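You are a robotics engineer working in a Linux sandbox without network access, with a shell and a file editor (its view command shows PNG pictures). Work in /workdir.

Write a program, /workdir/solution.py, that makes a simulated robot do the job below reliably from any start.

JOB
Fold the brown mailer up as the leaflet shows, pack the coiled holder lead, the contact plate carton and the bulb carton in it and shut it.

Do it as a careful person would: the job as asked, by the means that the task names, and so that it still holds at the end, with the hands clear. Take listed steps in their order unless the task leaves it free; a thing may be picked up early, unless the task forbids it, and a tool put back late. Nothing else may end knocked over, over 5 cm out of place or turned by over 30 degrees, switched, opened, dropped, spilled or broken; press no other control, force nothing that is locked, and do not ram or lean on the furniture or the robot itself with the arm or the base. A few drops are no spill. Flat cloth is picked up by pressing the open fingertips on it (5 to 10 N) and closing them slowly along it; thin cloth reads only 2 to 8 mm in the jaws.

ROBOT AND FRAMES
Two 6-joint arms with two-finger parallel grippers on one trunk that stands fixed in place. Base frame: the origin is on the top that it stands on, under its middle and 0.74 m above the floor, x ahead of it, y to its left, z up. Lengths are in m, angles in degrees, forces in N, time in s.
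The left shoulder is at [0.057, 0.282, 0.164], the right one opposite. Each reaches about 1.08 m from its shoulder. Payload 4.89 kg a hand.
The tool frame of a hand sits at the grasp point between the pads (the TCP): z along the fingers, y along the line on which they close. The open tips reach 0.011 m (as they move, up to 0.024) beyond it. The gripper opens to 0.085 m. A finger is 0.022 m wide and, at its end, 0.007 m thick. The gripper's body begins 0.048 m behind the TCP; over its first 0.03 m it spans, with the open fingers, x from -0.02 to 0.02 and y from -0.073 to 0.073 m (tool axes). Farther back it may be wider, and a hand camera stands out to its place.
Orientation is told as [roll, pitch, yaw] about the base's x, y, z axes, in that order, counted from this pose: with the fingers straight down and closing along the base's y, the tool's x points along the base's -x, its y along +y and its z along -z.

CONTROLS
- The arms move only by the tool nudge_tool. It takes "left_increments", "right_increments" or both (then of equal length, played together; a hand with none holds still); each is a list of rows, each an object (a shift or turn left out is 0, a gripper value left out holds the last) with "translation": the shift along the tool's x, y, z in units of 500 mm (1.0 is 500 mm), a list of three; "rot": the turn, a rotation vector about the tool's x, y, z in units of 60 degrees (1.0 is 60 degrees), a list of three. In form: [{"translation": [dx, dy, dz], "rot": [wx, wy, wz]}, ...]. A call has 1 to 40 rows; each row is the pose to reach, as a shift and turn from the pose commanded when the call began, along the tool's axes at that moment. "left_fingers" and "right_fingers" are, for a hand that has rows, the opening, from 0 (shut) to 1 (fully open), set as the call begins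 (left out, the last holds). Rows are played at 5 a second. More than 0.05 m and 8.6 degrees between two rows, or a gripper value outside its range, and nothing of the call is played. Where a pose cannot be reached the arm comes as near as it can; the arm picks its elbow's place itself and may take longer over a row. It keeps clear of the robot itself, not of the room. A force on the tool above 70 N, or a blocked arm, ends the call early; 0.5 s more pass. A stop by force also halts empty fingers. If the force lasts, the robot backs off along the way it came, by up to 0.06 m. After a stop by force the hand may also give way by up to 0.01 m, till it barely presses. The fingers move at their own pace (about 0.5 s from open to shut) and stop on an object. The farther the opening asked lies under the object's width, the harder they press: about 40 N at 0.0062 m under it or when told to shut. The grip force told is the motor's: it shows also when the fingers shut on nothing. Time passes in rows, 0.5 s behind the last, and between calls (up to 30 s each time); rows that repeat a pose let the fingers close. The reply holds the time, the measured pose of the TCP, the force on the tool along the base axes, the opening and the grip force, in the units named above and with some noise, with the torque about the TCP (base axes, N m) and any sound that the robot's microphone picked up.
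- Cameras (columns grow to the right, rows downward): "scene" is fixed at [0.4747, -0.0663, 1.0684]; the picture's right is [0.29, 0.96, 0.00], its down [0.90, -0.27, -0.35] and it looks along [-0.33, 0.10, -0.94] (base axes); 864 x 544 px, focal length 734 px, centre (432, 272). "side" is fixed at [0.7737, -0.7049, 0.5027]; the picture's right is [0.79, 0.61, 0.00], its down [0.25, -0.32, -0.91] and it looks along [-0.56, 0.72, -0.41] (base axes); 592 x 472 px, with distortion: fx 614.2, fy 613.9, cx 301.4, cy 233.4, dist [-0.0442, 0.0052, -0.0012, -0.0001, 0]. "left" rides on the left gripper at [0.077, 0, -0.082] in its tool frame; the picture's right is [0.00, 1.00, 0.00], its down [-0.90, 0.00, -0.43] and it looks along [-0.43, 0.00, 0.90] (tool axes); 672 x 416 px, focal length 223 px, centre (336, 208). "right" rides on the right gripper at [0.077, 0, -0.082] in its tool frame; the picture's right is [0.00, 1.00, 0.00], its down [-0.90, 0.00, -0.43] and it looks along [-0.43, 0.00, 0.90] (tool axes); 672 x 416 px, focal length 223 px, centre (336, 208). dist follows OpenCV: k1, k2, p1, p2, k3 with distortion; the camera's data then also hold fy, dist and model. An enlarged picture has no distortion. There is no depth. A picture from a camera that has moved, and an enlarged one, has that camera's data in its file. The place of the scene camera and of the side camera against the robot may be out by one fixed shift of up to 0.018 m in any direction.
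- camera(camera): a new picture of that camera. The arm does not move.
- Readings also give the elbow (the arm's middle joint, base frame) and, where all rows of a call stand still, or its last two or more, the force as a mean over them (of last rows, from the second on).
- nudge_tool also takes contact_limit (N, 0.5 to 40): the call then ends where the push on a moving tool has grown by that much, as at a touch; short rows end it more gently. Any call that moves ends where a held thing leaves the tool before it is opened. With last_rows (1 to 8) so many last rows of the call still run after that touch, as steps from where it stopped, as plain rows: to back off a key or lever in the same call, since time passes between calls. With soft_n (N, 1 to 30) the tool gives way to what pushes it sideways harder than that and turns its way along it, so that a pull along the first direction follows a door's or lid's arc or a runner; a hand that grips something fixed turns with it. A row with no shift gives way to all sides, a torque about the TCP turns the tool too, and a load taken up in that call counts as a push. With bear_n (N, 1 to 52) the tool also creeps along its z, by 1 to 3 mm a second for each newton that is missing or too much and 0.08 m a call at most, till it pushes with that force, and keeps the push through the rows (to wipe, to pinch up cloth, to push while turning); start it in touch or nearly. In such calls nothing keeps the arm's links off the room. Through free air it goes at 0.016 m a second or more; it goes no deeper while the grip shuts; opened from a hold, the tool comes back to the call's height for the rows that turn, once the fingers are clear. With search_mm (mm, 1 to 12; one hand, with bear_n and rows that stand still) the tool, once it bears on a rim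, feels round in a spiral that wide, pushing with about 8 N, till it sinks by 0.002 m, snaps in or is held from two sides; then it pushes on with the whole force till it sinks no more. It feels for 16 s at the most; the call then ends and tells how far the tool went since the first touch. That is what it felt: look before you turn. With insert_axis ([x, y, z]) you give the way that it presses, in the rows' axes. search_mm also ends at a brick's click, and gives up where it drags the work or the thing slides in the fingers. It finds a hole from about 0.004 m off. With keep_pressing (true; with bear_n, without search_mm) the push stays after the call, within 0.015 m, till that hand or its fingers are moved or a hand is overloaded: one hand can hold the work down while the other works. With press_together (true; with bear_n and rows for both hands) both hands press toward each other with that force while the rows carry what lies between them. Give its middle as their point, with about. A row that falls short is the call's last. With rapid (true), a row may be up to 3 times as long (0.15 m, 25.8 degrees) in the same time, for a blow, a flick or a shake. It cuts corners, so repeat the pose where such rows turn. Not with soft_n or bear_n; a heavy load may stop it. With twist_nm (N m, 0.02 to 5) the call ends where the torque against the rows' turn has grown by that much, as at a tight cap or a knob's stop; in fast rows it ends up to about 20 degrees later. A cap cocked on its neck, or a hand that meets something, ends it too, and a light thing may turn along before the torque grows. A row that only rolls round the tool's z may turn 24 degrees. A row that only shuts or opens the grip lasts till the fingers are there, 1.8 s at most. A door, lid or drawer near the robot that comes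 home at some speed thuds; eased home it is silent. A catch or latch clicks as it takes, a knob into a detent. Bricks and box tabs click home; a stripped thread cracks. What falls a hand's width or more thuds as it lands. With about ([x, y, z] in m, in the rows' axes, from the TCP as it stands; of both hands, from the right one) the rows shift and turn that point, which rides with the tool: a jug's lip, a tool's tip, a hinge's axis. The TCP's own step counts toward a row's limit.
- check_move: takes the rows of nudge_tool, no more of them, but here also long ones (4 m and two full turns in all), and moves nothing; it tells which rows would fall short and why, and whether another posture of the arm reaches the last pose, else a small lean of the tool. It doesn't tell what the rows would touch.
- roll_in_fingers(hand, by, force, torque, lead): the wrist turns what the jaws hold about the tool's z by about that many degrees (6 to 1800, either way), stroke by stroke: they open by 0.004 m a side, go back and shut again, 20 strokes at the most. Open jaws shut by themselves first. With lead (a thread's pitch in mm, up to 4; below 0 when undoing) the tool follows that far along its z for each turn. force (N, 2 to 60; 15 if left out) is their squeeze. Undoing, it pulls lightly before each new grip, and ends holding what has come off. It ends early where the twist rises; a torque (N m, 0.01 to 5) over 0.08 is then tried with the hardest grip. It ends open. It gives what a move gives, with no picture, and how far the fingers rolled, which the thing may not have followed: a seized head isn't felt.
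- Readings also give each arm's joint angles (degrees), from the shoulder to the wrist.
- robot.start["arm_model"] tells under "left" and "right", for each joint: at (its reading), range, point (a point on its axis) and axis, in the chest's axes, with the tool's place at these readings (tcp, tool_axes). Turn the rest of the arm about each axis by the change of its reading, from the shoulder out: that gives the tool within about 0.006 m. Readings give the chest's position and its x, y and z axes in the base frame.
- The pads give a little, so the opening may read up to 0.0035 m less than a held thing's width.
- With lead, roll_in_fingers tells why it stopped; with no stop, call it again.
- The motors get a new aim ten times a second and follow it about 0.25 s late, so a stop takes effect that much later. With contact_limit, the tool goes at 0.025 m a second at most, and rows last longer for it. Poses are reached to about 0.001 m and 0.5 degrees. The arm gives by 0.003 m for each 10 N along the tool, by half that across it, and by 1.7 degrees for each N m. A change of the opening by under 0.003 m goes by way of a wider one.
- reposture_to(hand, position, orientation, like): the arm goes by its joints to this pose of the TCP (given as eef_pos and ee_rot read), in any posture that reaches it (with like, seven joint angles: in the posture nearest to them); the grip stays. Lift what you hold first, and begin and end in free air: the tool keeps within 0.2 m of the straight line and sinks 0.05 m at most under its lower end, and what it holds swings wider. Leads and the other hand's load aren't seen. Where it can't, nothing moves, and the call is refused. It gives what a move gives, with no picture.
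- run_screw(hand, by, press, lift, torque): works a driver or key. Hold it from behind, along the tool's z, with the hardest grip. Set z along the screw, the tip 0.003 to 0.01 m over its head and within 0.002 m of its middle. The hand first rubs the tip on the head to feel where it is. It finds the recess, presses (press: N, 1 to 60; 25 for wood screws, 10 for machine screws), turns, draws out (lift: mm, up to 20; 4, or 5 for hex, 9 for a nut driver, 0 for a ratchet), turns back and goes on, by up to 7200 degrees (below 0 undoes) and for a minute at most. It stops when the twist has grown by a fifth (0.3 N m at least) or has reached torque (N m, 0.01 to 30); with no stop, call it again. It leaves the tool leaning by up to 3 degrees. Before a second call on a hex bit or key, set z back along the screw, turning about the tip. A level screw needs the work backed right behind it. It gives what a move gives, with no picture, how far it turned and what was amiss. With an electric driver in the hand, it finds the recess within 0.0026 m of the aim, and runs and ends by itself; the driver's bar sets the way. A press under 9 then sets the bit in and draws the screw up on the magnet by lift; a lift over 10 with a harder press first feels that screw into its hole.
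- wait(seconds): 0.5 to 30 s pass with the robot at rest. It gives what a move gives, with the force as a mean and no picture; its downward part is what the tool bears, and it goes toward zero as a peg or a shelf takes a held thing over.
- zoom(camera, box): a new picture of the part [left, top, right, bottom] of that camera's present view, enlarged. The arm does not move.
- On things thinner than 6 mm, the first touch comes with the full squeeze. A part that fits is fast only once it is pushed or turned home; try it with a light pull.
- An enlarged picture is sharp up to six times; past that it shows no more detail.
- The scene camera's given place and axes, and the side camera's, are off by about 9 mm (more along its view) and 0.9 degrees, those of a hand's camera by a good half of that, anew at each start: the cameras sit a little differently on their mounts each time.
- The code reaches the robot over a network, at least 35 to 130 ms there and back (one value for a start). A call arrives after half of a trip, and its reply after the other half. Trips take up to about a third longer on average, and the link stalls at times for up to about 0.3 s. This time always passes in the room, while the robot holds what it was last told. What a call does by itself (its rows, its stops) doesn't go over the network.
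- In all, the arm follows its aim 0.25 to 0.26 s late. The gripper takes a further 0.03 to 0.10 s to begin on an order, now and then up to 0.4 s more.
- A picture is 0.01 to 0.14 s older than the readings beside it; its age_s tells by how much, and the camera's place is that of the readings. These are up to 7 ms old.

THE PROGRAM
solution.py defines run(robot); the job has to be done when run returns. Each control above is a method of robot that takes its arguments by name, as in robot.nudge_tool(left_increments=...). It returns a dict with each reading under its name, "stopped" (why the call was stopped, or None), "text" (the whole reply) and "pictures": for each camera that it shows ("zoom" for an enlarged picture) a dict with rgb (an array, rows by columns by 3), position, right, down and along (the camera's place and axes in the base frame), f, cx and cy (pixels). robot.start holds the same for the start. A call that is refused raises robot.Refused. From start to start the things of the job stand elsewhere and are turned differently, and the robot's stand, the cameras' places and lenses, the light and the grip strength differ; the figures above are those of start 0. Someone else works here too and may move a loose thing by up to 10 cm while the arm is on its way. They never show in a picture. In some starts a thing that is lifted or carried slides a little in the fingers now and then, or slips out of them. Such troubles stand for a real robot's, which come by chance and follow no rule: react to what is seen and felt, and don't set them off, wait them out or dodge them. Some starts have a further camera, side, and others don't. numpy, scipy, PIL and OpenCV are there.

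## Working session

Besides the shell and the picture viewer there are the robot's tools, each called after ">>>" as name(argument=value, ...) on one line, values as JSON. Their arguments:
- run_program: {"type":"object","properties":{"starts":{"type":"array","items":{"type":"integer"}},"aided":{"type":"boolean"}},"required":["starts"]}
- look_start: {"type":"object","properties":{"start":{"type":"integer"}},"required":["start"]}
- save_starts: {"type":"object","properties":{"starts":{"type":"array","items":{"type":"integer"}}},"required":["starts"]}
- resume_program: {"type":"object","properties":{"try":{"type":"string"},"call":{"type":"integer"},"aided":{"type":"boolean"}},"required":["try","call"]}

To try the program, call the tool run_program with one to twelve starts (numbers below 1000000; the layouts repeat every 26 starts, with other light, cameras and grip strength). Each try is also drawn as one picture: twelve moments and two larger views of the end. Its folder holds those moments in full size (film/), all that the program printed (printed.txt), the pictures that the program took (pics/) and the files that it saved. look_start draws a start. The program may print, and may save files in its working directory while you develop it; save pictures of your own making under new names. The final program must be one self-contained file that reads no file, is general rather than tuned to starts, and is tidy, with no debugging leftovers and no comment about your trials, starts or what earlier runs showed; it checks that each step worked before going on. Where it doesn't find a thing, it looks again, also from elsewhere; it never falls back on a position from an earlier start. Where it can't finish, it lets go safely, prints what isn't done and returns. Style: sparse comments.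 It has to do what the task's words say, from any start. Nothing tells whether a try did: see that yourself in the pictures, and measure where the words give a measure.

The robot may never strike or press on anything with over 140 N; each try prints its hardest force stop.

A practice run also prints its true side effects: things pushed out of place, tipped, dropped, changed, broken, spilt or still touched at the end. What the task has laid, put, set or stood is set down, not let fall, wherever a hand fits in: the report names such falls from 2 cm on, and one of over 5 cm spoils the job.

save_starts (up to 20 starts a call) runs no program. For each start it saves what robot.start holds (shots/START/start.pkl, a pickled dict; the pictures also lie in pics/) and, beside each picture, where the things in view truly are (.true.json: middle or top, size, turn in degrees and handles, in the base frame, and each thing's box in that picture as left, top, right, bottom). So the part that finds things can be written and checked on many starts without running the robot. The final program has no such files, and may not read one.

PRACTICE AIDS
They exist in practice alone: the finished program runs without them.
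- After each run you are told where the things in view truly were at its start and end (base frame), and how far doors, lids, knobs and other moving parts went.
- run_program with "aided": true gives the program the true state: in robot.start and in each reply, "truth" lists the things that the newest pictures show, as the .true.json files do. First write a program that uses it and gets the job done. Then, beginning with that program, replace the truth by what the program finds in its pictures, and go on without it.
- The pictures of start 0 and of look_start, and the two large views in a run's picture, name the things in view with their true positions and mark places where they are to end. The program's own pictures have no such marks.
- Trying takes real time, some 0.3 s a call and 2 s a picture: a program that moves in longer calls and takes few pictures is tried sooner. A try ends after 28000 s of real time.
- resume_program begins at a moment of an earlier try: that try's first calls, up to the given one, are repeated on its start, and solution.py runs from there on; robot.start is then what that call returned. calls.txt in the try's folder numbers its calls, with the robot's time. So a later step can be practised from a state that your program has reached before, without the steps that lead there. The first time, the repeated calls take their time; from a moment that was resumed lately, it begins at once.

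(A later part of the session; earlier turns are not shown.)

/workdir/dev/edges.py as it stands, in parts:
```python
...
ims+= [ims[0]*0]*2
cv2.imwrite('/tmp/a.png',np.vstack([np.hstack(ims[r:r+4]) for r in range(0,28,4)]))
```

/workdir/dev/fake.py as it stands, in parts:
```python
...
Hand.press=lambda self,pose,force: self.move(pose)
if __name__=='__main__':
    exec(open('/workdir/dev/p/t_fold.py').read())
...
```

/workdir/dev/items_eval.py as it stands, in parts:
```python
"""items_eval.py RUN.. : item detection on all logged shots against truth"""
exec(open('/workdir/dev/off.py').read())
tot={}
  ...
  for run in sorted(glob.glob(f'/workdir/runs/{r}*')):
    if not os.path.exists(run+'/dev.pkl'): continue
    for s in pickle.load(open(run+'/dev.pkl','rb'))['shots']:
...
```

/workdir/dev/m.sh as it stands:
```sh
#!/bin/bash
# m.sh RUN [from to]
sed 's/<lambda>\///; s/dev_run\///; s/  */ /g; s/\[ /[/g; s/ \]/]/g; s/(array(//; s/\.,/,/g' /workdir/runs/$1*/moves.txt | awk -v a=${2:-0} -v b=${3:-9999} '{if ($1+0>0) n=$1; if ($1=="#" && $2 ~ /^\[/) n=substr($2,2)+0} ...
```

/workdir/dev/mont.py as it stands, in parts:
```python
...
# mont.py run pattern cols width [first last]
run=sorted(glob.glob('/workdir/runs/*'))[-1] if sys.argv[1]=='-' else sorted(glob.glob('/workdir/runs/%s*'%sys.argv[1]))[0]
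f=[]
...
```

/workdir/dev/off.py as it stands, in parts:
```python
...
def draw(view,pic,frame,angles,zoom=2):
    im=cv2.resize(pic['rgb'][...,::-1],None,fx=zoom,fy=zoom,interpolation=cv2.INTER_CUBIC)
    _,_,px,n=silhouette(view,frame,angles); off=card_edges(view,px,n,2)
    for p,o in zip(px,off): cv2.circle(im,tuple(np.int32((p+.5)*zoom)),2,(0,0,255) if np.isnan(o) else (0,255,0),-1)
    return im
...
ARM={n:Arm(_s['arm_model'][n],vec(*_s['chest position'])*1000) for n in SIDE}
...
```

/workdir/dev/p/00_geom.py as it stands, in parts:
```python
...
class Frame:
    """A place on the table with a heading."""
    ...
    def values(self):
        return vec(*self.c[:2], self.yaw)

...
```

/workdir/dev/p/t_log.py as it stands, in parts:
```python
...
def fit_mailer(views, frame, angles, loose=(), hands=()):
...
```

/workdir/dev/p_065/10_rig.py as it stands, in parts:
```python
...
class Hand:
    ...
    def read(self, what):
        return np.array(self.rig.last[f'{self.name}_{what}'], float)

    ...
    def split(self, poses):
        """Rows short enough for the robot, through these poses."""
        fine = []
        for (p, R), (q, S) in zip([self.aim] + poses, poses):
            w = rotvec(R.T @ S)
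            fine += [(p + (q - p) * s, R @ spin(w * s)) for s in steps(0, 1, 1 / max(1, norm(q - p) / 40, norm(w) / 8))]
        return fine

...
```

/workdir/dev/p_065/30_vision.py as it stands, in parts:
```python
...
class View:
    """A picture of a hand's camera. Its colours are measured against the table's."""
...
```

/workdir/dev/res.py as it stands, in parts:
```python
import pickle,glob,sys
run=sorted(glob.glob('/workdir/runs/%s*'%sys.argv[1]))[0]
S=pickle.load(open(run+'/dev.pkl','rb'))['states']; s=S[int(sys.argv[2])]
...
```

>>> run_program(starts=[0,1,3,4,5,6,7,8], aided=true)

```text
start 0: the program ran to its end; ended at 738 s after 464 calls; force stops 0; side effects: none; picture: runs/066_start0/film.png
truly, at the start (base frame, m): brown mailer middle [0.179, -0.065, 0.002], turned 122.0 degrees; coiled holder lead middle [0.187, -0.32, 0.009], turned 152.0 degrees; brown mailer inside top [0.176, -0.068, 0.003], turned 122.0 degrees; contact plate carton middle [0.07, 0.237, 0.01], turned 53.0 degrees; bulb carton middle [0.168, 0.298, 0.014], turned -129.0 degrees; brown mailer left front ear middle [0.299, -0.112, 0.002], turned to -0.0 degrees (shut 90.0, open 0.0); brown mailer left inner wall middle [0.27, -0.212, 0.002], turned to -0.0 degrees (shut 90.0, open 0.0); brown mailer left wall top middle [0.254, -0.186, 0.002], turned to -0.0 degrees (shut 90.0, open 0.0); brown mailer left outer wall middle [0.238, -0.16, 0.002], turned to -0.0 degrees (shut 90.0, open 0.0); brown mailer front wall middle [0.246, -0.024, 0.002], turned to 0.0 degrees (shut 90.0, open 0.0)
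truly, at the end (base frame, m): brown mailer middle [0.276, -0.002, 0.002], turned 91.0 degrees; brown mailer left wall top middle [0.278, -0.082, 0.057], turned to 88.7 degrees (shut 90.0, open 0.0); brown mailer right wall top middle [0.274, 0.079, 0.057], turned to 90.5 degrees (shut 90.0, open 0.0); brown mailer left outer wall middle [0.278, -0.085, 0.029], turned to 89.5 degrees (shut 90.0, open 0.0); brown mailer left inner wall middle [0.278, -0.078, 0.03], turned to 90.6 degrees (shut 90.0, open 0.0); brown mailer right outer wall middle [0.274, 0.082, 0.029], turned to 89.5 degrees (shut 90.0, open 0.0); brown mailer left lid wing middle [0.273, -0.072, 0.035], turned to 93.6 degrees (shut 90.0, open 0.0); brown mailer right inner wall middle [0.275, 0.075, 0.03], turned to 88.8 degrees (shut 90.0, open 0.0); brown mailer right lid wing middle [0.27, 0.069, 0.035], turned to 93.1 degrees (shut 90.0, open 0.0); brown mailer lid middle [0.272, -0.002, 0.054], turned to 95.1 degrees (shut 90.0, open 0.0); brown mailer front wall middle [0.328, 0.0, 0.029], turned to 89.9 degrees (shut 90.0, open 0.0); brown mailer tuck flap middle [0.323, -0.001, 0.029], turned to 84.0 degrees (shut 90.0, open 0.0); brown mailer back wall middle [0.223, -0.003, 0.029], turned to 87.2 degrees (shut 90.0, open 0.0)
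truly, parts that move: brown mailer left front ear turns from 90 (shut) to 0 (open) degrees: -0 at the start, -13.2 to 167.5 on the way, 89.4 at the end; brown mailer left inner wall turns from 90 (shut) to 0 (open) degrees: -0 at the start, -2.1 to 109.4 on the way, 90.6 at the end; brown mailer left wall top turns from 90 (shut) to 0 (open) degrees: -0 at the start, -3 to 93 on the way, 88.7 at the end; brown mailer left outer wall turns from 90 (shut) to 0 (open) degrees: -0 at the start, -2.5 to 90.8 on the way, 89.5 at the end; brown mailer front wall turns from 90 (shut) to 0 (open) degrees: 0 at the start, 0 to 142.8 on the way, 89.9 at the end; brown mailer left back ear turns from 90 (shut) to 0 (open) degrees: 0 at the start, -8.2 to 165 on the way, 89.4 at the end; brown mailer left lid wing turns from 90 (shut) to 0 (open) degrees: 0 at the start, -6.8 to 172 on the way, 93.6 at the end; brown mailer back wall turns from 90 (shut) to 0 (open) degrees: -0 at the start, -0.2 to 141 on the way, 87.2 at the end
TROUBLE 6 call 266 fold_ears:880/present:839/hold:835/track:692
Trying to fold the second pair of ears: the mailer is not seen as it should be.
DONE 460

start 1: the program ran to its end; ended at 685 s after 370 calls; force stops 0; side effects: none; picture: runs/066_start1/film.png
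truly, at the start (base frame, m): brown mailer middle [0.17, -0.016, 0.002], turned 74.0 degrees; coiled holder lead middle [0.194, -0.362, 0.009], turned 33.0 degrees; brown mailer inside top [0.166, -0.015, 0.003], turned 74.0 degrees; contact plate carton middle [0.072, 0.267, 0.01], turned 50.0 degrees; bulb carton middle [0.176, 0.249, 0.014], turned 115.0 degrees; brown mailer front wall middle [0.245, -0.038, 0.002], turned to 0.0 degrees (shut 90.0, open 0.0); brown mailer right front ear middle [0.272, 0.061, 0.002], turned to -0.0 degrees (shut 90.0, open 0.0); brown mailer left front ear middle [0.217, -0.136, 0.002], turned to -0.0 degrees (shut 90.0, open 0.0)
truly, at the end (base frame, m): brown mailer middle [0.222, 0.001, 0.002], turned 38.0 degrees; coiled holder lead middle [0.194, -0.362, 0.009], turned 33.0 degrees; brown mailer inside top [0.22, 0.004, 0.003], turned 38.0 degrees; contact plate carton middle [0.246, 0.309, 0.01], turned 109.0 degrees; bulb carton middle [0.185, 0.27, 0.014], turned 130.0 degrees; brown mailer right lid wing middle [0.258, 0.105, 0.107], turned to -1.4 degrees (shut 90.0, open 0.0); brown mailer right back ear middle [0.267, 0.075, 0.029], turned to 89.5 degrees (shut 90.0, open 0.0); brown mailer right wall top middle [0.286, 0.05, 0.056], turned to 93.5 degrees (shut 90.0, open 0.0); brown mailer right outer wall middle [0.288, 0.052, 0.029], turned to 89.5 degrees (shut 90.0, open 0.0); brown mailer right inner wall middle [0.283, 0.048, 0.029], turned to 85.7 degrees (shut 90.0, open 0.0); brown mailer tuck flap middle [0.182, 0.054, 0.18], turned to -0.0 degrees (shut 90.0, open 0.0); brown mailer front wall middle [0.254, -0.04, 0.029], turned to 89.7 degrees (shut 90.0, open 0.0); brown mailer lid middle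 [0.185, 0.049, 0.106], turned to 0.2 degrees (shut 90.0, open 0.0); brown mailer left front ear middle [0.176, -0.071, 0.028], turned to 89.4 degrees (shut 90.0, open 0.0); brown mailer back wall middle [0.189, 0.044, 0.029], turned to 85.1 degrees (shut 90.0, open 0.0); brown mailer left wall top middle [0.158, -0.048, 0.057], turned to 87.8 degrees (shut 90.0, open 0.0)
truly, parts that move: brown mailer front wall turns from 90 (shut) to 0 (open) degrees: 0 at the start, 0 to 143.1 on the way, 89.7 at the end; brown mailer right front ear turns from 90 (shut) to 0 (open) degrees: -0 at the start, -14.2 to 166.9 on the way, 89.4 at the end; brown mailer left front ear turns from 90 (shut) to 0 (open) degrees: -0 at the start, -14.2 to 171.9 on the way, 89.4 at the end; brown mailer left inner wall turns from 90 (shut) to 0 (open) degrees: -0 at the start, -0.1 to 108.7 on the way, 91.4 at the end; brown mailer left wall top turns from 90 (shut) to 0 (open) degrees: -0 at the start, -0.5 to 90.6 on the way, 87.8 at the end; brown mailer left outer wall turns from 90 (shut) to 0 (open) degrees: -0 at the start, -1.4 to 91 on the way, 89.5 at the end; brown mailer left back ear turns from 90 (shut) to 0 (open) degrees: 0 at the start, -5.4 to 166.1 on the way, 89.4 at the end; brown mailer back wall turns from 90 (shut) to 0 (open) degrees: -0 at the start, -0 to 139.3 on the way, 85.1 at the end
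TROUBLE 4 call 153 present:839/hold:828/approach:699/track:692
Trying to fold the first pair of ears: the mailer is not seen as it should be.
TROUBLE 7 call 255 close_side:909/seat_tab:933/track:692
Trying to close the second side wall: the mailer is not seen as it should be.
TROUBLE 7 call 303 close_side:909/seat_tab:935
Trying to close the second side wall: the tab of a side wall did not click into its slot.
TROUBLE 7 call 359 close_side:909/seat_tab:935
Trying to close the second side wall: the tab of a side wall did not click into its slot.
GAVE UP 7

start 3: the program ran to its end; ended at 732 s after 415 calls; force stops 0; side effects: none; picture: runs/066_start3/film.png
truly, at the start (base frame, m): brown mailer middle [0.197, 0.097, 0.002], turned 111.0 degrees; coiled holder lead middle [0.021, -0.194, 0.009], turned -16.0 degrees; brown mailer inside top [0.193, 0.096, 0.003], turned 111.0 degrees; contact plate carton middle [0.019, 0.272, 0.01], turned -164.0 degrees; bulb carton middle [0.187, 0.359, 0.014], turned -138.0 degrees; brown mailer left front ear middle [0.306, 0.029, 0.002], turned to -0.0 degrees (shut 90.0, open 0.0); brown mailer right front ear middle [0.233, 0.22, 0.002], turned to -0.0 degrees (shut 90.0, open 0.0); brown mailer right inner wall middle [0.135, 0.258, 0.002], turned to -0.0 degrees (shut 90.0, open 0.0); brown mailer right wall top middle [0.146, 0.23, 0.002], turned to -0.0 degrees (shut 90.0, open 0.0); brown mailer front wall middle [0.27, 0.125, 0.002], turned to 0.0 degrees (shut 90.0, open 0.0); brown mailer left inner wall middle [0.258, -0.063, 0.002], turned to -0.0 degrees (shut 90.0, open 0.0); brown mailer left wall top middle [0.248, -0.035, 0.002], turned to -0.0 degrees (shut 90.0, open 0.0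); brown mailer right outer wall middle [0.157, 0.201, 0.002], turned to -0.0 degrees (shut 90.0, open 0.0); brown mailer left outer wall middle [0.237, -0.006, 0.002], turned to -0.0 degrees (shut 90.0, open 0.0)
truly, at the end (base frame, m): brown mailer right front ear middle [0.252, 0.081, 0.029], turned to 89.4 degrees (shut 90.0, open 0.0); brown mailer left front ear middle [0.251, -0.08, 0.029], turned to 89.5 degrees (shut 90.0, open 0.0); brown mailer right wall top middle [0.221, 0.081, 0.056], turned to 92.3 degrees (shut 90.0, open 0.0); brown mailer left wall top middle [0.22, -0.08, 0.057], turned to 87.2 degrees (shut 90.0, open 0.0); brown mailer right outer wall middle [0.221, 0.084, 0.029], turned to 89.5 degrees (shut 90.0, open 0.0); brown mailer left outer wall middle [0.22, -0.083, 0.029], turned to 89.5 degrees (shut 90.0, open 0.0); brown mailer right inner wall middle [0.221, 0.077, 0.03], turned to 87.0 degrees (shut 90.0, open 0.0); brown mailer left inner wall middle [0.22, -0.076, 0.03], turned to 92.0 degrees (shut 90.0, open 0.0); brown mailer right lid wing middle [0.22, 0.071, 0.035], turned to 95.0 degrees (shut 90.0, open 0.0); brown mailer left lid wing middle [0.22, -0.07, 0.035], turned to 94.3 degrees (shut 90.0, open 0.0); brown mailer front wall middle [0.274, 0.0, 0.029], turned to 85.7 degrees (shut 90.0, open 0.0); brown mailer tuck flap middle [0.269, 0.0, 0.029], turned to 89.0 degrees (shut 90.0, open 0.0); brown mailer lid middle [0.22, 0.001, 0.055], turned to 90.4 degrees (shut 90.0, open 0.0); brown mailer back wall middle [0.169, 0.001, 0.029], turned to 91.4 degrees (shut 90.0, open 0.0); red banded flat plug middle [0.235, -0.595, 0.008], turned 90.0 degrees
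truly, parts that move: brown mailer left front ear turns from 90 (shut) to 0 (open) degrees: -0 at the start, -16.3 to 170.7 on the way, 89.5 at the end; brown mailer right front ear turns from 90 (shut) to 0 (open) degrees: -0 at the start, -16.3 to 169.9 on the way, 89.4 at the end; brown mailer right inner wall turns from 90 (shut) to 0 (open) degrees: -0 at the start, -0 to 101 on the way, 87 at the end; brown mailer right wall top turns from 90 (shut) to 0 (open) degrees: -0 at the start, -0 to 98.6 on the way, 92.3 at the end; brown mailer front wall turns from 90 (shut) to 0 (open) degrees: 0 at the start, 0 to 143.8 on the way, 85.7 at the end; brown mailer left inner wall turns from 90 (shut) to 0 (open) degrees: -0 at the start, -0.1 to 110.1 on the way, 92 at the end; brown mailer left wall top turns from 90 (shut) to 0 (open) degrees: -0 at the start, -0.5 to 90.1 on the way, 87.2 at the end; brown mailer right outer wall turns from 90 (shut) to 0 (open) degrees: -0 at the start, -0 to 90.8 on the way, 89.5 at the end
TROUBLE 6 call 232 fold_ears:880/present:839/hold:835/track:692
Trying to fold the second pair of ears: the mailer is not seen as it should be.
DONE 411

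start 4: the program ran to its end; ended at 518 s after 295 calls; force stops 0; side effects: none; picture: runs/066_start4/film.png
truly, at the start (base frame, m): brown mailer middle [0.259, -0.023, 0.002], turned 94.0 degrees; coiled holder lead middle [0.03, -0.291, 0.009], turned 111.0 degrees; brown mailer inside top [0.255, -0.023, 0.003], turned 94.0 degrees; contact plate carton middle [0.097, 0.138, 0.01], turned 83.0 degrees; bulb carton middle [0.023, 0.099, 0.014], turned 46.0 degrees; brown mailer left front ear middle [0.344, -0.119, 0.002], turned to -0.0 degrees (shut 90.0, open 0.0); brown mailer left inner wall middle [0.272, -0.194, 0.002], turned to -0.0 degrees (shut 90.0, open 0.0); brown mailer left wall top middle [0.27, -0.164, 0.002], turned to -0.0 degrees (shut 90.0, open 0.0); brown mailer left outer wall middle [0.267, -0.134, 0.002], turned to -0.0 degrees (shut 90.0, open 0.0); brown mailer right front ear middle [0.329, 0.085, 0.002], turned to -0.0 degrees (shut 90.0, open 0.0); brown mailer front wall middle [0.338, -0.017, 0.002], turned to 0.0 degrees (shut 90.0, open 0.0); brown mailer right wall top middle [0.249, 0.119, 0.002], turned to -0.0 degrees (shut 90.0, open 0.0); brown mailer right outer wall middle [0.251, 0.088, 0.002], turned to -0.0 degrees (shut 90.0, open 0.0); brown mailer left back ear middle [0.189, -0.131, 0.002], turned to 0.0 degrees (shut 90.0, open 0.0); brown mailer right inner wall middle [0.247, 0.149, 0.002], turned to -0.0 degrees (shut 90.0, open 0.0)
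truly, at the end (base frame, m): brown mailer middle [0.272, -0.015, 0.002], turned 28.0 degrees; coiled holder lead middle [0.235, -0.329, 0.009], turned 49.0 degrees; brown mailer inside top [0.27, -0.012, 0.003], turned 28.0 degrees; contact plate carton middle [0.235, 0.27, 0.01], turned 139.0 degrees; bulb carton middle [0.232, 0.37, 0.014], turned -17.0 degrees; brown mailer right lid wing middle [0.321, 0.087, 0.106], turned to -10.7 degrees (shut 90.0, open 0.0); brown mailer tuck flap middle [0.238, 0.048, 0.179], turned to -0.0 degrees (shut 90.0, open 0.0); brown mailer front wall middle [0.297, -0.061, 0.029], turned to 90.3 degrees (shut 90.0, open 0.0); brown mailer right back ear middle [0.328, 0.051, 0.03], turned to 89.4 degrees (shut 90.0, open 0.0); brown mailer lid middle [0.242, 0.04, 0.106], turned to -0.7 degrees (shut 90.0, open 0.0); brown mailer right wall top middle [0.343, 0.023, 0.056], turned to 91.7 degrees (shut 90.0, open 0.0); brown mailer left front ear middle [0.216, -0.079, 0.028], turned to 89.5 degrees (shut 90.0, open 0.0); brown mailer right outer wall middle [0.346, 0.024, 0.029], turned to 89.5 degrees (shut 90.0, open 0.0); brown mailer right inner wall middle [0.34, 0.021, 0.03], turned to 87.5 degrees (shut 90.0, open 0.0); brown mailer left wall top middle [0.202, -0.054, 0.057], turned to 87.0 degrees (shut 90.0, open 0.0); brown mailer back wall middle [0.246, 0.032, 0.029], turned to 84.0 degrees (shut 90.0, open 0.0)
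truly, parts that move: brown mailer left front ear turns from 90 (shut) to 0 (open) degrees: -0 at the start, -14.5 to 171.3 on the way, 89.5 at the end; brown mailer left inner wall turns from 90 (shut) to 0 (open) degrees: -0 at the start, -1.9 to 114.7 on the way, 92.3 at the end; brown mailer left wall top turns from 90 (shut) to 0 (open) degrees: -0 at the start, -2.7 to 90 on the way, 87 at the end; brown mailer left outer wall turns from 90 (shut) to 0 (open) degrees: -0 at the start, -2.5 to 91 on the way, 89.5 at the end; brown mailer right front ear turns from 90 (shut) to 0 (open) degrees: -0 at the start, -14.5 to 171 on the way, 89.4 at the end; brown mailer front wall turns from 90 (shut) to 0 (open) degrees: 0 at the start, 0 to 143.4 on the way, 90.3 at the end; brown mailer right wall top turns from 90 (shut) to 0 (open) degrees: -0 at the start, -0 to 98.8 on the way, 91.7 at the end; brown mailer right outer wall turns from 90 (shut) to 0 (open) degrees: -0 at the start, -0 to 90.8 on the way, 89.5 at the end
TROUBLE 8 call 265 fold_wing:951/fly:635/glide:274/move:256
Trying to bend the first wing: the left hand was stopped in row 12 (left hand): the arm was blocked (forearm on something outside).
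TROUBLE 8 call 276 fold_wing:951/fly:635/glide:274/move:256
Trying to bend the first wing: the left hand was stopped in row 11 (left hand): the arm was blocked (forearm on something outside).
TROUBLE 8 call 287 fold_wing:951/fly:635/glide:274/move:256
Trying to bend the first wing: the left hand was stopped in row 11 (left hand): the arm was blocked (forearm on something outside).
GAVE UP 8

start 5: the program ran to its end; ended at 119 s after 98 calls; force stops 0; side effects: none; picture: runs/066_start5/film.png
truly, at the start (base frame, m): brown mailer middle [0.242, -0.051, 0.002], turned 62.0 degrees; coiled holder lead middle [0.259, -0.324, 0.009], turned 60.0 degrees; brown mailer inside top [0.239, -0.049, 0.003], turned 62.0 degrees; contact plate carton middle [0.009, 0.147, 0.01], turned -115.0 degrees; bulb carton middle [0.169, 0.234, 0.014], turned -176.0 degrees; brown mailer right inner wall middle [0.324, 0.101, 0.002], turned to -0.0 degrees (shut 90.0, open 0.0); brown mailer right front ear middle [0.359, 0.003, 0.002], turned to -0.0 degrees (shut 90.0, open 0.0); brown mailer right wall top middle [0.309, 0.074, 0.002], turned to -0.0 degrees (shut 90.0, open 0.0); brown mailer front wall middle [0.312, -0.088, 0.002], turned to 0.0 degrees (shut 90.0, open 0.0); brown mailer left front ear middle [0.262, -0.178, 0.002], turned to -0.0 degrees (shut 90.0, open 0.0); brown mailer right outer wall middle [0.295, 0.047, 0.002], turned to -0.0 degrees (shut 90.0, open 0.0)
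truly, at the end (base frame, m): brown mailer middle [0.241, -0.05, 0.002], turned 62.0 degrees; coiled holder lead middle [0.259, -0.324, 0.009], turned 60.0 degrees; brown mailer inside top [0.237, -0.048, 0.003], turned 62.0 degrees; contact plate carton middle [0.235, 0.311, 0.01], turned -162.0 degrees; bulb carton middle [0.169, 0.234, 0.014], turned -176.0 degrees; brown mailer back wall middle [0.171, -0.013, 0.002], turned to 0.1 degrees (shut 90.0, open 0.0); brown mailer front wall middle [0.31, -0.087, 0.002], turned to -0.3 degrees (shut 90.0, open 0.0); brown mailer left outer wall middle [0.188, -0.148, 0.002], turned to 0.0 degrees (shut 90.0, open 0.0); brown mailer left back ear middle [0.124, -0.104, 0.002], turned to 0.0 degrees (shut 90.0, open 0.0); brown mailer left front ear middle [0.261, -0.177, 0.002], turned to 0.0 degrees (shut 90.0, open 0.0); brown mailer right outer wall middle [0.293, 0.048, 0.002], turned to 0.0 degrees (shut 90.0, open 0.0); brown mailer left wall top middle [0.174, -0.175, 0.002], turned to -0.0 degrees (shut 90.0, open 0.0); brown mailer right back ear middle [0.221, 0.077, 0.002], turned to 0.0 degrees (shut 90.0, open 0.0); brown mailer right front ear middle [0.357, 0.004, 0.002], turned to 0.0 degrees (shut 90.0, open 0.0); brown mailer lid middle [0.103, 0.024, 0.002], turned to 0.0 degrees (shut 90.0, open 0.0); brown mailer right wall top middle [0.308, 0.075, 0.002], turned to -0.0 degrees (shut 90.0, open 0.0)
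truly, parts that move: brown mailer right inner wall turns from 90 (shut) to 0 (open) degrees: -0 at the start, -0 to -0 on the way, -0 at the end; brown mailer right front ear turns from 90 (shut) to 0 (open) degrees: -0 at the start, -0 to -0 on the way, 0 at the end; brown mailer right wall top turns from 90 (shut) to 0 (open) degrees: -0 at the start, -0 to -0 on the way, -0 at the end; brown mailer front wall turns from 90 (shut) to 0 (open) degrees: 0 at the start, -0.3 to 0.1 on the way, -0.3 at the end; brown mailer left front ear turns from 90 (shut) to 0 (open) degrees: -0 at the start, -0 to -0 on the way, 0 at the end; brown mailer right outer wall turns from 90 (shut) to 0 (open) degrees: -0 at the start, -0 to -0 on the way, 0 at the end; brown mailer left wall top turns from 90 (shut) to 0 (open) degrees: -0 at the start, -0 to -0 on the way, -0 at the end; brown mailer left outer wall turns from 90 (shut) to 0 (open) degrees: -0 at the start, -0 to 0.1 on the way, 0 at the end
TROUBLE 2 call 69 raise_front:782/take_front:769/prise_front:753/move:261
Trying to raise the front wall: the left hand fell short.
TROUBLE 2 call 80 raise_front:782/take_front:764/move:261
Trying to raise the front wall: the right hand fell short.
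TROUBLE 2 call 87 approach:698/fly:635/glide:274/move:261
Trying to raise the front wall: the right hand fell short.
GAVE UP 2

start 6: the program ran to its end; ended at 670 s after 374 calls; force stops 0; side effects: none; picture: runs/066_start6/film.png
truly, at the start (base frame, m): brown mailer middle [0.195, -0.016, 0.002], turned 119.0 degrees; coiled holder lead middle [0.074, -0.258, 0.009], turned 42.0 degrees; brown mailer inside top [0.192, -0.018, 0.003], turned 119.0 degrees; contact plate carton middle [0.212, 0.272, 0.01], turned 13.0 degrees; bulb carton middle [-0.003, 0.142, 0.014], turned -106.0 degrees; brown mailer left front ear middle [0.313, -0.067, 0.002], turned to -0.0 degrees (shut 90.0, open 0.0); brown mailer left inner wall middle [0.28, -0.165, 0.002], turned to -0.0 degrees (shut 90.0, open 0.0); brown mailer left wall top middle [0.265, -0.139, 0.002], turned to -0.0 degrees (shut 90.0, open 0.0); brown mailer left outer wall middle [0.25, -0.112, 0.002], turned to -0.0 degrees (shut 90.0, open 0.0); brown mailer front wall middle [0.264, 0.023, 0.002], turned to 0.0 degrees (shut 90.0, open 0.0); brown mailer left back ear middle [0.178, -0.143, 0.002], turned to 0.0 degrees (shut 90.0, open 0.0)
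truly, at the end (base frame, m): brown mailer middle [0.27, 0.003, 0.002], turned 91.0 degrees; brown mailer right wall top middle [0.269, 0.084, 0.057], turned to 90.9 degrees (shut 90.0, open 0.0); brown mailer right front ear middle [0.301, 0.084, 0.03], turned to 89.4 degrees (shut 90.0, open 0.0); brown mailer left wall top middle [0.271, -0.077, 0.057], turned to 87.6 degrees (shut 90.0, open 0.0); brown mailer left front ear middle [0.303, -0.076, 0.03], turned to 89.5 degrees (shut 90.0, open 0.0); brown mailer right outer wall middle [0.269, 0.087, 0.029], turned to 89.5 degrees (shut 90.0, open 0.0); brown mailer left outer wall middle [0.272, -0.08, 0.029], turned to 89.5 degrees (shut 90.0, open 0.0); brown mailer right inner wall middle [0.269, 0.08, 0.03], turned to 88.4 degrees (shut 90.0, open 0.0); brown mailer right lid wing middle [0.269, 0.074, 0.034], turned to 93.7 degrees (shut 90.0, open 0.0); brown mailer left inner wall middle [0.271, -0.073, 0.03], turned to 91.6 degrees (shut 90.0, open 0.0); brown mailer left lid wing middle [0.271, -0.068, 0.034], turned to 91.9 degrees (shut 90.0, open 0.0); brown mailer front wall middle [0.325, 0.004, 0.029], turned to 84.5 degrees (shut 90.0, open 0.0); brown mailer tuck flap middle [0.319, 0.004, 0.028], turned to 88.2 degrees (shut 90.0, open 0.0); brown mailer lid middle [0.27, 0.003, 0.054], turned to 91.1 degrees (shut 90.0, open 0.0); brown mailer back wall middle [0.22, 0.003, 0.029], turned to 91.4 degrees (shut 90.0, open 0.0); red banded flat plug middle [0.285, -0.645, 0.008], turned 90.0 degrees
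truly, parts that move: brown mailer left front ear turns from 90 (shut) to 0 (open) degrees: -0 at the start, -14 to 168 on the way, 89.5 at the end; brown mailer left inner wall turns from 90 (shut) to 0 (open) degrees: -0 at the start, -1.5 to 109.1 on the way, 91.6 at the end; brown mailer left wall top turns from 90 (shut) to 0 (open) degrees: -0 at the start, -1.6 to 90.6 on the way, 87.6 at the end; brown mailer left outer wall turns from 90 (shut) to 0 (open) degrees: -0 at the start, -2.5 to 90.9 on the way, 89.5 at the end; brown mailer front wall turns from 90 (shut) to 0 (open) degrees: 0 at the start, 0 to 143.2 on the way, 84.5 at the end; brown mailer left back ear turns from 90 (shut) to 0 (open) degrees: 0 at the start, -8.6 to 162.7 on the way, 89.4 at the end; brown mailer left lid wing turns from 90 (shut) to 0 (open) degrees: 0 at the start, -6 to 169.6 on the way, 91.9 at the end; brown mailer back wall turns from 90 (shut) to 0 (open) degrees: -0 at the start, -0.1 to 141.2 on the way, 91.4 at the end
DONE 370

start 7: the program ran to its end; ended at 232 s after 172 calls; force stops 0; side effects: none; picture: runs/066_start7/film.png
truly, at the start (base frame, m): brown mailer middle [0.157, 0.05, 0.002], turned 123.0 degrees; coiled holder lead middle [0.204, -0.221, 0.009], turned 160.0 degrees; brown mailer inside top [0.154, 0.048, 0.003], turned 123.0 degrees; contact plate carton middle [0.258, 0.231, 0.01], turned -82.0 degrees; bulb carton middle [0.103, 0.306, 0.014], turned -99.0 degrees; brown mailer right front ear middle [0.167, 0.178, 0.002], turned to -0.0 degrees (shut 90.0, open 0.0); brown mailer front wall middle [0.223, 0.093, 0.002], turned to 0.0 degrees (shut 90.0, open 0.0); brown mailer right inner wall middle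 [0.064, 0.194, 0.002], turned to -0.0 degrees (shut 90.0, open 0.0); brown mailer right wall top middle [0.08, 0.169, 0.002], turned to -0.0 degrees (shut 90.0, open 0.0)
truly, at the end (base frame, m): brown mailer middle [0.159, 0.051, 0.002], turned 123.0 degrees; coiled holder lead middle [0.234, -0.328, 0.009], turned 157.0 degrees; brown mailer inside top [0.155, 0.049, 0.003], turned 123.0 degrees; contact plate carton middle [0.264, 0.271, 0.01], turned -36.0 degrees; bulb carton middle [0.235, 0.368, 0.014], turned -16.0 degrees; brown mailer left inner wall middle [0.253, -0.093, 0.002], turned to -0.0 degrees (shut 90.0, open 0.0); brown mailer right front ear middle [0.168, 0.179, 0.002], turned to 0.0 degrees (shut 90.0, open 0.0); brown mailer front wall middle [0.225, 0.094, 0.002], turned to 0.0 degrees (shut 90.0, open 0.0); brown mailer left wall top middle [0.236, -0.068, 0.002], turned to -0.0 degrees (shut 90.0, open 0.0); brown mailer left outer wall middle [0.219, -0.042, 0.002], turned to 0.1 degrees (shut 90.0, open 0.0); brown mailer left front ear middle [0.28, 0.008, 0.002], turned to 0.0 degrees (shut 90.0, open 0.0); brown mailer left back ear middle [0.15, -0.077, 0.002], turned to 0.1 degrees (shut 90.0, open 0.0); brown mailer right outer wall middle [0.098, 0.144, 0.002], turned to 0.0 degrees (shut 90.0, open 0.0); brown mailer right wall top middle [0.081, 0.17, 0.002], turned to -0.0 degrees (shut 90.0, open 0.0); brown mailer right inner wall middle [0.065, 0.195, 0.002], turned to -0.0 degrees (shut 90.0, open 0.0); brown mailer left lid wing middle [0.078, -0.112, 0.002], turned to 0.0 degrees (shut 90.0, open 0.0)
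truly, parts that move: brown mailer right front ear turns from 90 (shut) to 0 (open) degrees: -0 at the start, -0 to -0 on the way, 0 at the end; brown mailer front wall turns from 90 (shut) to 0 (open) degrees: 0 at the start, 0 to 0 on the way, 0 at the end; brown mailer right inner wall turns from 90 (shut) to 0 (open) degrees: -0 at the start, -0 to -0 on the way, -0 at the end; brown mailer right wall top turns from 90 (shut) to 0 (open) degrees: -0 at the start, -0 to -0 on the way, -0 at the end; brown mailer left inner wall turns from 90 (shut) to 0 (open) degrees: -0 at the start, -0 to -0 on the way, -0 at the end; brown mailer left wall top turns from 90 (shut) to 0 (open) degrees: -0 at the start, -0 to -0 on the way, -0 at the end; brown mailer left outer wall turns from 90 (shut) to 0 (open) degrees: -0 at the start, -0 to 0.1 on the way, 0.1 at the end; brown mailer left back ear turns from 90 (shut) to 0 (open) degrees: 0 at the start, 0 to 0.1 on the way, 0.1 at the end
TROUBLE 2 call 107 raise_front:782/take_front:769/prise_front:752
Trying to raise the front wall: the edge of the front wall is not felt.
TROUBLE 2 call 134 raise_front:782/take_front:769/prise_front:752
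Trying to raise the front wall: the edge of the front wall is not felt.
TROUBLE 2 call 160 raise_front:782/take_front:769/prise_front:752
Trying to raise the front wall: the edge of the front wall is not felt.
GAVE UP 2

start 8: the program ran to its end; ended at 776 s after 429 calls; force stops 0; side effects: none; picture: runs/066_start8/film.png
truly, at the start (base frame, m): brown mailer middle [0.217, -0.008, 0.002], turned 94.0 degrees; coiled holder lead middle [0.235, -0.31, 0.009], turned 139.0 degrees; brown mailer inside top [0.213, -0.008, 0.003], turned 94.0 degrees; contact plate carton middle [0.072, 0.213, 0.01], turned 41.0 degrees; bulb carton middle [0.227, 0.257, 0.014], turned 71.0 degrees; brown mailer left front ear middle [0.302, -0.104, 0.002], turned to -0.0 degrees (shut 90.0, open 0.0); brown mailer front wall middle [0.296, -0.002, 0.002], turned to 0.0 degrees (shut 90.0, open 0.0)
truly, at the end (base frame, m): brown mailer middle [0.268, 0.001, 0.002], turned 90.0 degrees; brown mailer right wall top middle [0.268, 0.081, 0.057], turned to 90.9 degrees (shut 90.0, open 0.0); brown mailer left wall top middle [0.269, -0.08, 0.057], turned to 87.5 degrees (shut 90.0, open 0.0); brown mailer right front ear middle [0.299, 0.081, 0.029], turned to 89.4 degrees (shut 90.0, open 0.0); brown mailer left front ear middle [0.3, -0.079, 0.029], turned to 89.4 degrees (shut 90.0, open 0.0); brown mailer right outer wall middle [0.268, 0.084, 0.029], turned to 89.5 degrees (shut 90.0, open 0.0); brown mailer left outer wall middle [0.269, -0.083, 0.029], turned to 89.5 degrees (shut 90.0, open 0.0); brown mailer right inner wall middle [0.268, 0.077, 0.03], turned to 88.4 degrees (shut 90.0, open 0.0); brown mailer right lid wing middle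 [0.268, 0.072, 0.035], turned to 93.3 degrees (shut 90.0, open 0.0); brown mailer left inner wall middle [0.269, -0.076, 0.03], turned to 91.7 degrees (shut 90.0, open 0.0); brown mailer left lid wing middle [0.268, -0.07, 0.034], turned to 92.3 degrees (shut 90.0, open 0.0); brown mailer front wall middle [0.322, 0.001, 0.029], turned to 85.9 degrees (shut 90.0, open 0.0); brown mailer tuck flap middle [0.317, 0.001, 0.028], turned to 88.4 degrees (shut 90.0, open 0.0); brown mailer lid middle [0.268, 0.001, 0.054], turned to 91.1 degrees (shut 90.0, open 0.0); brown mailer back wall middle [0.218, 0.001, 0.029], turned to 91.4 degrees (shut 90.0, open 0.0)
truly, parts that move: brown mailer left front ear turns from 90 (shut) to 0 (open) degrees: -0 at the start, -14.6 to 168.9 on the way, 89.4 at the end; brown mailer front wall turns from 90 (shut) to 0 (open) degrees: 0 at the start, 0 to 143.4 on the way, 85.9 at the end; brown mailer left inner wall turns from 90 (shut) to 0 (open) degrees: -0 at the start, -2 to 109.6 on the way, 91.7 at the end; brown mailer left wall top turns from 90 (shut) to 0 (open) degrees: -0 at the start, -2.3 to 90.6 on the way, 87.5 at the end; brown mailer left outer wall turns from 90 (shut) to 0 (open) degrees: -0 at the start, -2.4 to 90.9 on the way, 89.5 at the end; brown mailer left back ear turns from 90 (shut) to 0 (open) degrees: 0 at the start, -7.8 to 166.3 on the way, 89.4 at the end; brown mailer left lid wing turns from 90 (shut) to 0 (open) degrees: 0 at the start, -10.1 to 168.9 on the way, 92.3 at the end; brown mailer back wall turns from 90 (shut) to 0 (open) degrees: -0 at the start, -0 to 140.8 on the way, 91.4 at the end
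TROUBLE 2 call 97 raise_front:782/take_front:777/pinch:719
Trying to raise the front wall: the card is not between the fingers.
TROUBLE 2 call 124 raise_front:782/take_front:769/prise_front:752
Trying to raise the front wall: the edge of the front wall is not felt.
DONE 425
```

```bash
cd /workdir; W=250 dev/m.sh 066_start0 250 275 | grep '^#'; echo; W=250 dev/m.sh 066_start3 220 240 | grep '^#'; echo; W=250 dev/m.sh 066_start1 140 265 | grep '^#'
```

```text
# [250] fit r2 [272.1 9.8 61.4] d [-0.4 0. -0.6] agree 0.72 [0.1 0.3 0.1] front=91 back=82 lid=2 fe-=90 be-=90 outer-=90 top-=90 inner-=90
# true [0.272, 0.01, 0.002] 61.0 F=90 B=83 lfe=89 li=90 lt=89 lid=-2
#== 6 fold the second pair of ears at call 250
# [257] fit r2 [270.9 9.5 61.6] d [-1.3 -0.3 0.2] agree 0.88 [0.3 0.4 0.2] front=90 back=84 lid=-21 fe-=90 be-=90 outer-=90 top-=90 inner-=90
# true [0.272, 0.01, 0.002] 62.0 lt=89 lfe=89 F=90 li=90 lo=89 lbe=89 lid=-2 lw=-7 B=83
# [263] fit r2 [271.5 -16.5 -61.3] d [1. -1.5 0.7] agree 0.57 [0.2 0.4 0.3] front=89 back=84 lid=-22 fe-=90 be-=89 outer-=90 top-=90 inner-=90
# true [0.271, -0.017, 0.002] -62.0 lfe=89 F=90 lt=89 li=90 lo=90 lbe=90 B=84 lid=-3 lw=-7
# [263] fit r2 [271.5 -16.5 -61.3] d [0. -0. -3.4] agree 0.57 [0.2 0.4 0.3] front=89 back=84 lid=-22 fe-=90 be-=89 outer-=90 top-=90 inner-=90
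# true [0.271, -0.017, 0.002] -62.0 lfe=89 F=90 lt=89 li=90 lo=90 lbe=90 B=84 lid=-3 lw=-7
# [266] fit l3 [271.4 -16.4 -61.1] d [0.9 -1.4 0.9] agree 0.48 [0.2 0.4 0.2] front=89 back=84 lid=-22 fe-=90 be-=90 outer-=90 top-=90 inner-=90
# true [0.272, -0.017, 0.002] -62.0 lfe=89 F=90 lt=89 li=90 lo=90 lbe=90 B=84 lid=-3 lw=-7
# [266] fit l3 [271.4 -16.7 -61.4] d [0. 4.3 -0.3] agree 0.60 [0.2 0.4 0.3] front=89 back=84 lid=-11 fe-=90 be-=90 outer-=90 top-=90 inner-=90
# true [0.272, -0.017, 0.002] -62.0 lfe=89 F=90 lt=89 li=90 lo=90 lbe=90 B=84 lid=-3 lw=-7
#TROUBLE 6 call 266 fold_ears:880/present:839/hold:835/track:692 the mailer is not seen as it should be
# [275] fit r2 [271.8 -17.5 -62.4] d [1.3 -2.5 -0.4] agree 0.72 [0.2 0.4 0.2] front=91 back=84 lid=-23 fe-=90 be-=90 outer-=90 top-=90 inner-=90
# true [0.272, -0.017, 0.002] -62.0 lt=89 lfe=89 F=90 li=90 lo=90 lbe=90 lid=-3 lw=-7 B=84

# [223] fit r2 [220.8 6.8 62.3] d [-0.3 -2.4 0.1] agree 0.83 [0.2 0.3 0.2] front=87 back=85 lid=-16 fe-=90 be-=90 outer-=90 top-=90 inner-=90
# true [0.221, 0.009, 0.002] 62.0 lt=88 lfe=89 F=89 li=91 lo=90 lbe=90 B=83 rfe=-5
# [229] fit r2 [223.3 -15. -61.] d [2.8 0. 1.] agree 0.49 [0.2 0.4 0.2] front=89 back=86 lid=-15 fe-=90 be-=90 outer-=90 top-=90 inner-=90
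# true [0.223, -0.015, 0.002] -61.0 lfe=90 F=91 lt=88 li=91 lo=90 lbe=90 B=83 rfe=-5
# [229] fit r2 [223.3 -15. -61.] d [-0. 0. 0.] agree 0.50 [0.2 0.4 0.2] front=89 back=86 lid=-15 fe-=90 be-=90 outer-=90 top-=90 inner-=90
# true [0.223, -0.015, 0.002] -61.0 lfe=90 F=91 lt=88 li=91 lo=90 lbe=90 B=83 rfe=-5
# [232] fit l3 [223.1 -14.7 -60.8] d [2.6 0.3 1.2] agree 0.43 [0.1 0.3 0.1] front=89 back=86 lid=-16 fe-=90 be-=90 outer-=90 top-=90 inner-=90
# true [0.223, -0.015, 0.002] -61.0 lfe=90 F=91 lt=88 li=91 lo=90 lbe=90 B=83 rfe=-5
# [232] fit l3 [223.1 -14.7 -60.8] d [0. 0. 0.] agree 0.43 [0.1 0.3 0.1] front=89 back=86 lid=-16 fe-=90 be-=90 outer-=90 top-=90 inner-=90
# true [0.223, -0.015, 0.002] -61.0 lfe=90 F=91 lt=88 li=91 lo=90 lbe=90 B=83 rfe=-5
#TROUBLE 6 call 232 fold_ears:880/present:839/hold:835/track:692 the mailer is not seen as it should be

# [147] fit r2 [216.8 5.9 92.4] d [-0.3 6.3 -2.8] agree 0.77 [0.6 0.3 0.2] front=132 back=81 lid=-2
# true [0.217, 0.005, 0.002] -268.0 F=85 B=82
#== 4 fold the first pair of ears at call 147
# [150] fit r2 [217.6 6.7 92.3] d [0.7 0.9 -0.2] agree 0.55 [0.3 0.3 0.1] front=132 back=80 lid=-0
# true [0.217, 0.005, 0.002] -268.0 F=85 B=82
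# [150] fit r2 [217.6 6.7 92.3] d [9.3 -4.7 -1.7] agree 0.55 [0.3 0.3 0.1] front=132 back=80 lid=-0
# true [0.217, 0.005, 0.002] -268.0 F=85 B=82
# [153] fit r3 [217.9 6.5 91.9] d [1.1 0.6 -0.6] agree 0.59 [0.3 0.2 0.1] front=119 back=78 lid=4
# true [0.217, 0.005, 0.002] -268.0 F=85 B=82
# [153] fit r3 [218. 6.5 91.9] d [9.4 -4.6 -1.7] agree 0.59 [0.3 0.2 0.1] front=119 back=78 lid=4
# true [0.217, 0.005, 0.002] -268.0 F=85 B=82
#TROUBLE 4 call 153 present:839/hold:828/approach:699/track:692 the mailer is not seen as it should be
# [162] fit r2 [217.9 6.3 92.] d [1.1 0.4 -0.5] agree 0.61 [0.3 0.3 0.1] front=132 back=81 lid=-2
# true [0.217, 0.005, 0.002] -268.0 F=85 B=82
# [168] fit r2 [219.7 9.8 61.7] d [0.2 -0.2 -0.3] agree 0.76 [0.2 0.3 0.1] front=91 back=78 lid=1
# true [0.219, 0.009, 0.002] 62.0 F=90 B=80
#== 5 close the first side wall at call 179
# [196] heard: click
# [203] fit r2 [218.7 11.2 61.9] d [-1. 1.5 0.2] agree 0.82 [0.3 0.3 0.1] front=91 back=82 lid=0 fe-=90 be-=90 outer-=90 top-=90 inner-=90
# true [0.219, 0.01, 0.002] 62.0 F=90 B=83 lfe=89 li=91 lt=88
#== 6 fold the second pair of ears at call 203
# [210] fit r2 [217.3 11.1 61.7] d [-1.4 -0.2 -0.1] agree 0.86 [0.3 0.3 0.1] front=90 back=84 lid=-22 fe-=90 be-=90 outer-=90 top-=90 inner-=90
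# true [0.219, 0.01, 0.002] 62.0 lt=88 lfe=89 F=90 li=91 lo=90 lbe=90 B=83
# [216] fit r2 [218.4 -14.7 -61.5] d [-1.1 0.3 0.5] agree 0.61 [0.2 0.4 0.2] front=90 back=83 lid=-13 fe-=90 be-=89 outer-=90 top-=90 inner-=90
# true [0.218, -0.016, 0.002] -62.0 lfe=90 F=90 li=91 lt=88 lo=90 lbe=90 B=83
#== 7 close the second side wall at call 227
# [234] STOP stopped in row 3 (left hand): the held thing left the tool; the commanded pose is now the 
# [239] heard: click
# [252] fit r2 [218.4 -15.1 -62.1] d [-0.1 -0.4 -0.6] agree 0.58 [0.2 0.4 0.2] front=90 back=85 lid=-14 fe-=90 be-=89 outer-=90 top-=90 inner-=90 fe+=90 be+=90 outer+=90 top+=90 inner+=90
# true [0.218, -0.016, 0.002] -62.0 lfe=89 F=90 li=91 lt=88 lo=90 lbe=89 B=84 rfe=89 ri=85 rt=94
# [252] fit r2 [218.4 -15.1 -62.1] d [0. -0. 1.7] agree 0.60 [0.2 0.4 0.2] front=90 back=85 lid=-14 fe-=90 be-=89 outer-=90 top-=90 inner-=90 fe+=90 be+=90 outer+=90 top+=90 inner+=90
# true [0.218, -0.016, 0.002] -62.0 lfe=89 F=90 li=91 lt=88 lo=90 lbe=89 B=84 rfe=89 ri=85 rt=94
# [255] fit l3 [218.3 -15.2 -62.1] d [-0.2 -0.5 -0.6] agree 0.56 [0.1 0.3 0.2] front=90 back=85 lid=-14 fe-=90 be-=89 outer-=90 top-=90 inner-=90 fe+=90 be+=90 outer+=90 top+=90 inner+=90
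# true [0.218, -0.016, 0.002] -62.0 lfe=89 F=90 li=91 lt=88 lo=90 lbe=89 B=85 rfe=89 ri=85 rt=94
# [255] fit l3 [218.3 -15.2 -62.1] d [-0. -0. -0.] agree 0.56 [0.1 0.3 0.2] front=90 back=85 lid=-14 fe-=90 be-=89 outer-=90 top-=90 inner-=90 fe+=90 be+=90 outer+=90 top+=90 inner+=90
# true [0.218, -0.016, 0.002] -62.0 lfe=89 F=90 li=91 lt=88 lo=90 lbe=89 B=85 rfe=89 ri=85 rt=94
#TROUBLE 7 call 255 close_side:909/seat_tab:933/track:692 the mailer is not seen as it should be
# [264] fit r2 [218.3 -15.4 -62.4] d [-0.1 -0.6 -0.9] agree 0.78 [0.2 0.3 0.2] front=91 back=85 lid=-18 fe-=90 be-=89 outer-=90 top-=90 inner-=90 fe+=90 be+=90 outer+=90 top+=90 inner+=90
# true [0.218, -0.016, 0.002] -62.0 lt=88 lfe=89 F=90 li=91 lo=90 lbe=89 B=85 rt=94
```

```bash
cd /workdir && cat > dev/show.py <<'EOF'
"""show.py RUN n1,n2,.. [cols width] : overlays of the logged model state (before the fit; F=1: refit on the shots together)"""
exec(open('/workdir/dev/off.py').read())
run=sorted(glob.glob('/workdir/runs/*'),key=os.path.getmtime)[-1] if sys.argv[1]=='-' else sorted(glob.glob('/workdir/runs/%s*'%sys.argv[1]))[0]
D=pickle.load(open(run+'/dev.pkl','rb'))
def view_of(s):
    rig=types.SimpleNamespace(edge=s['edge'],hands=[types.SimpleNamespace(arm=a) for a in ARM.values()]); h=types.SimpleNamespace(name=s['hand'],mount=s['mount'],cast=s['cast'])
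    return View(rig,s['pic'],h)
if __name__=='__main__':
    want=[int(a) for a in sys.argv[2].split(',')] if sys.argv[2]!='all' else [s['n'] for s in D['shots'] if s['box'] is not None]
    cols,w=(int(sys.argv[3]),int(sys.argv[4])) if len(sys.argv)>3 else (2,800)
    ims=[]
    for s in D['shots']:
        if s['n'] in want:
            v=view_of(s); f,a,ag=Frame(*s['box']),s['angles'],0
            if os.environ.get('F'): f,a,ag,db=fit_mailer([v],f,a,[k for k in a if k[0] not in ('outer','top','inner')])
            im=cv2.resize(draw(v,s['pic'],f,a),(w,w*416//672),interpolation=cv2.INTER_AREA); cv2.putText(im,f"{s['n']} {s['hand']} {ag:.2f}",(5,18),0,.6,(0,255,255),2); ims.append(im)
    while len(ims)%cols: ims.append(ims[0]*0)
    cv2.imwrite('/tmp/a.png',np.vstack([np.hstack(ims[r:r+cols]) for r in range(0,len(ims),cols)]))
EOF
python3 dev/show.py 066_start0 256,257 && cp /tmp/a.png /tmp/a1.png; python3 dev/show.py 066_start1 146,147 && python3 -c "
import cv2,numpy as np
cv2.imwrite('/tmp/a.png',np.vstack([cv2.imread('/tmp/a1.png'),cv2.imread('/tmp/a.png')]))"
```

```text
(no output)
```

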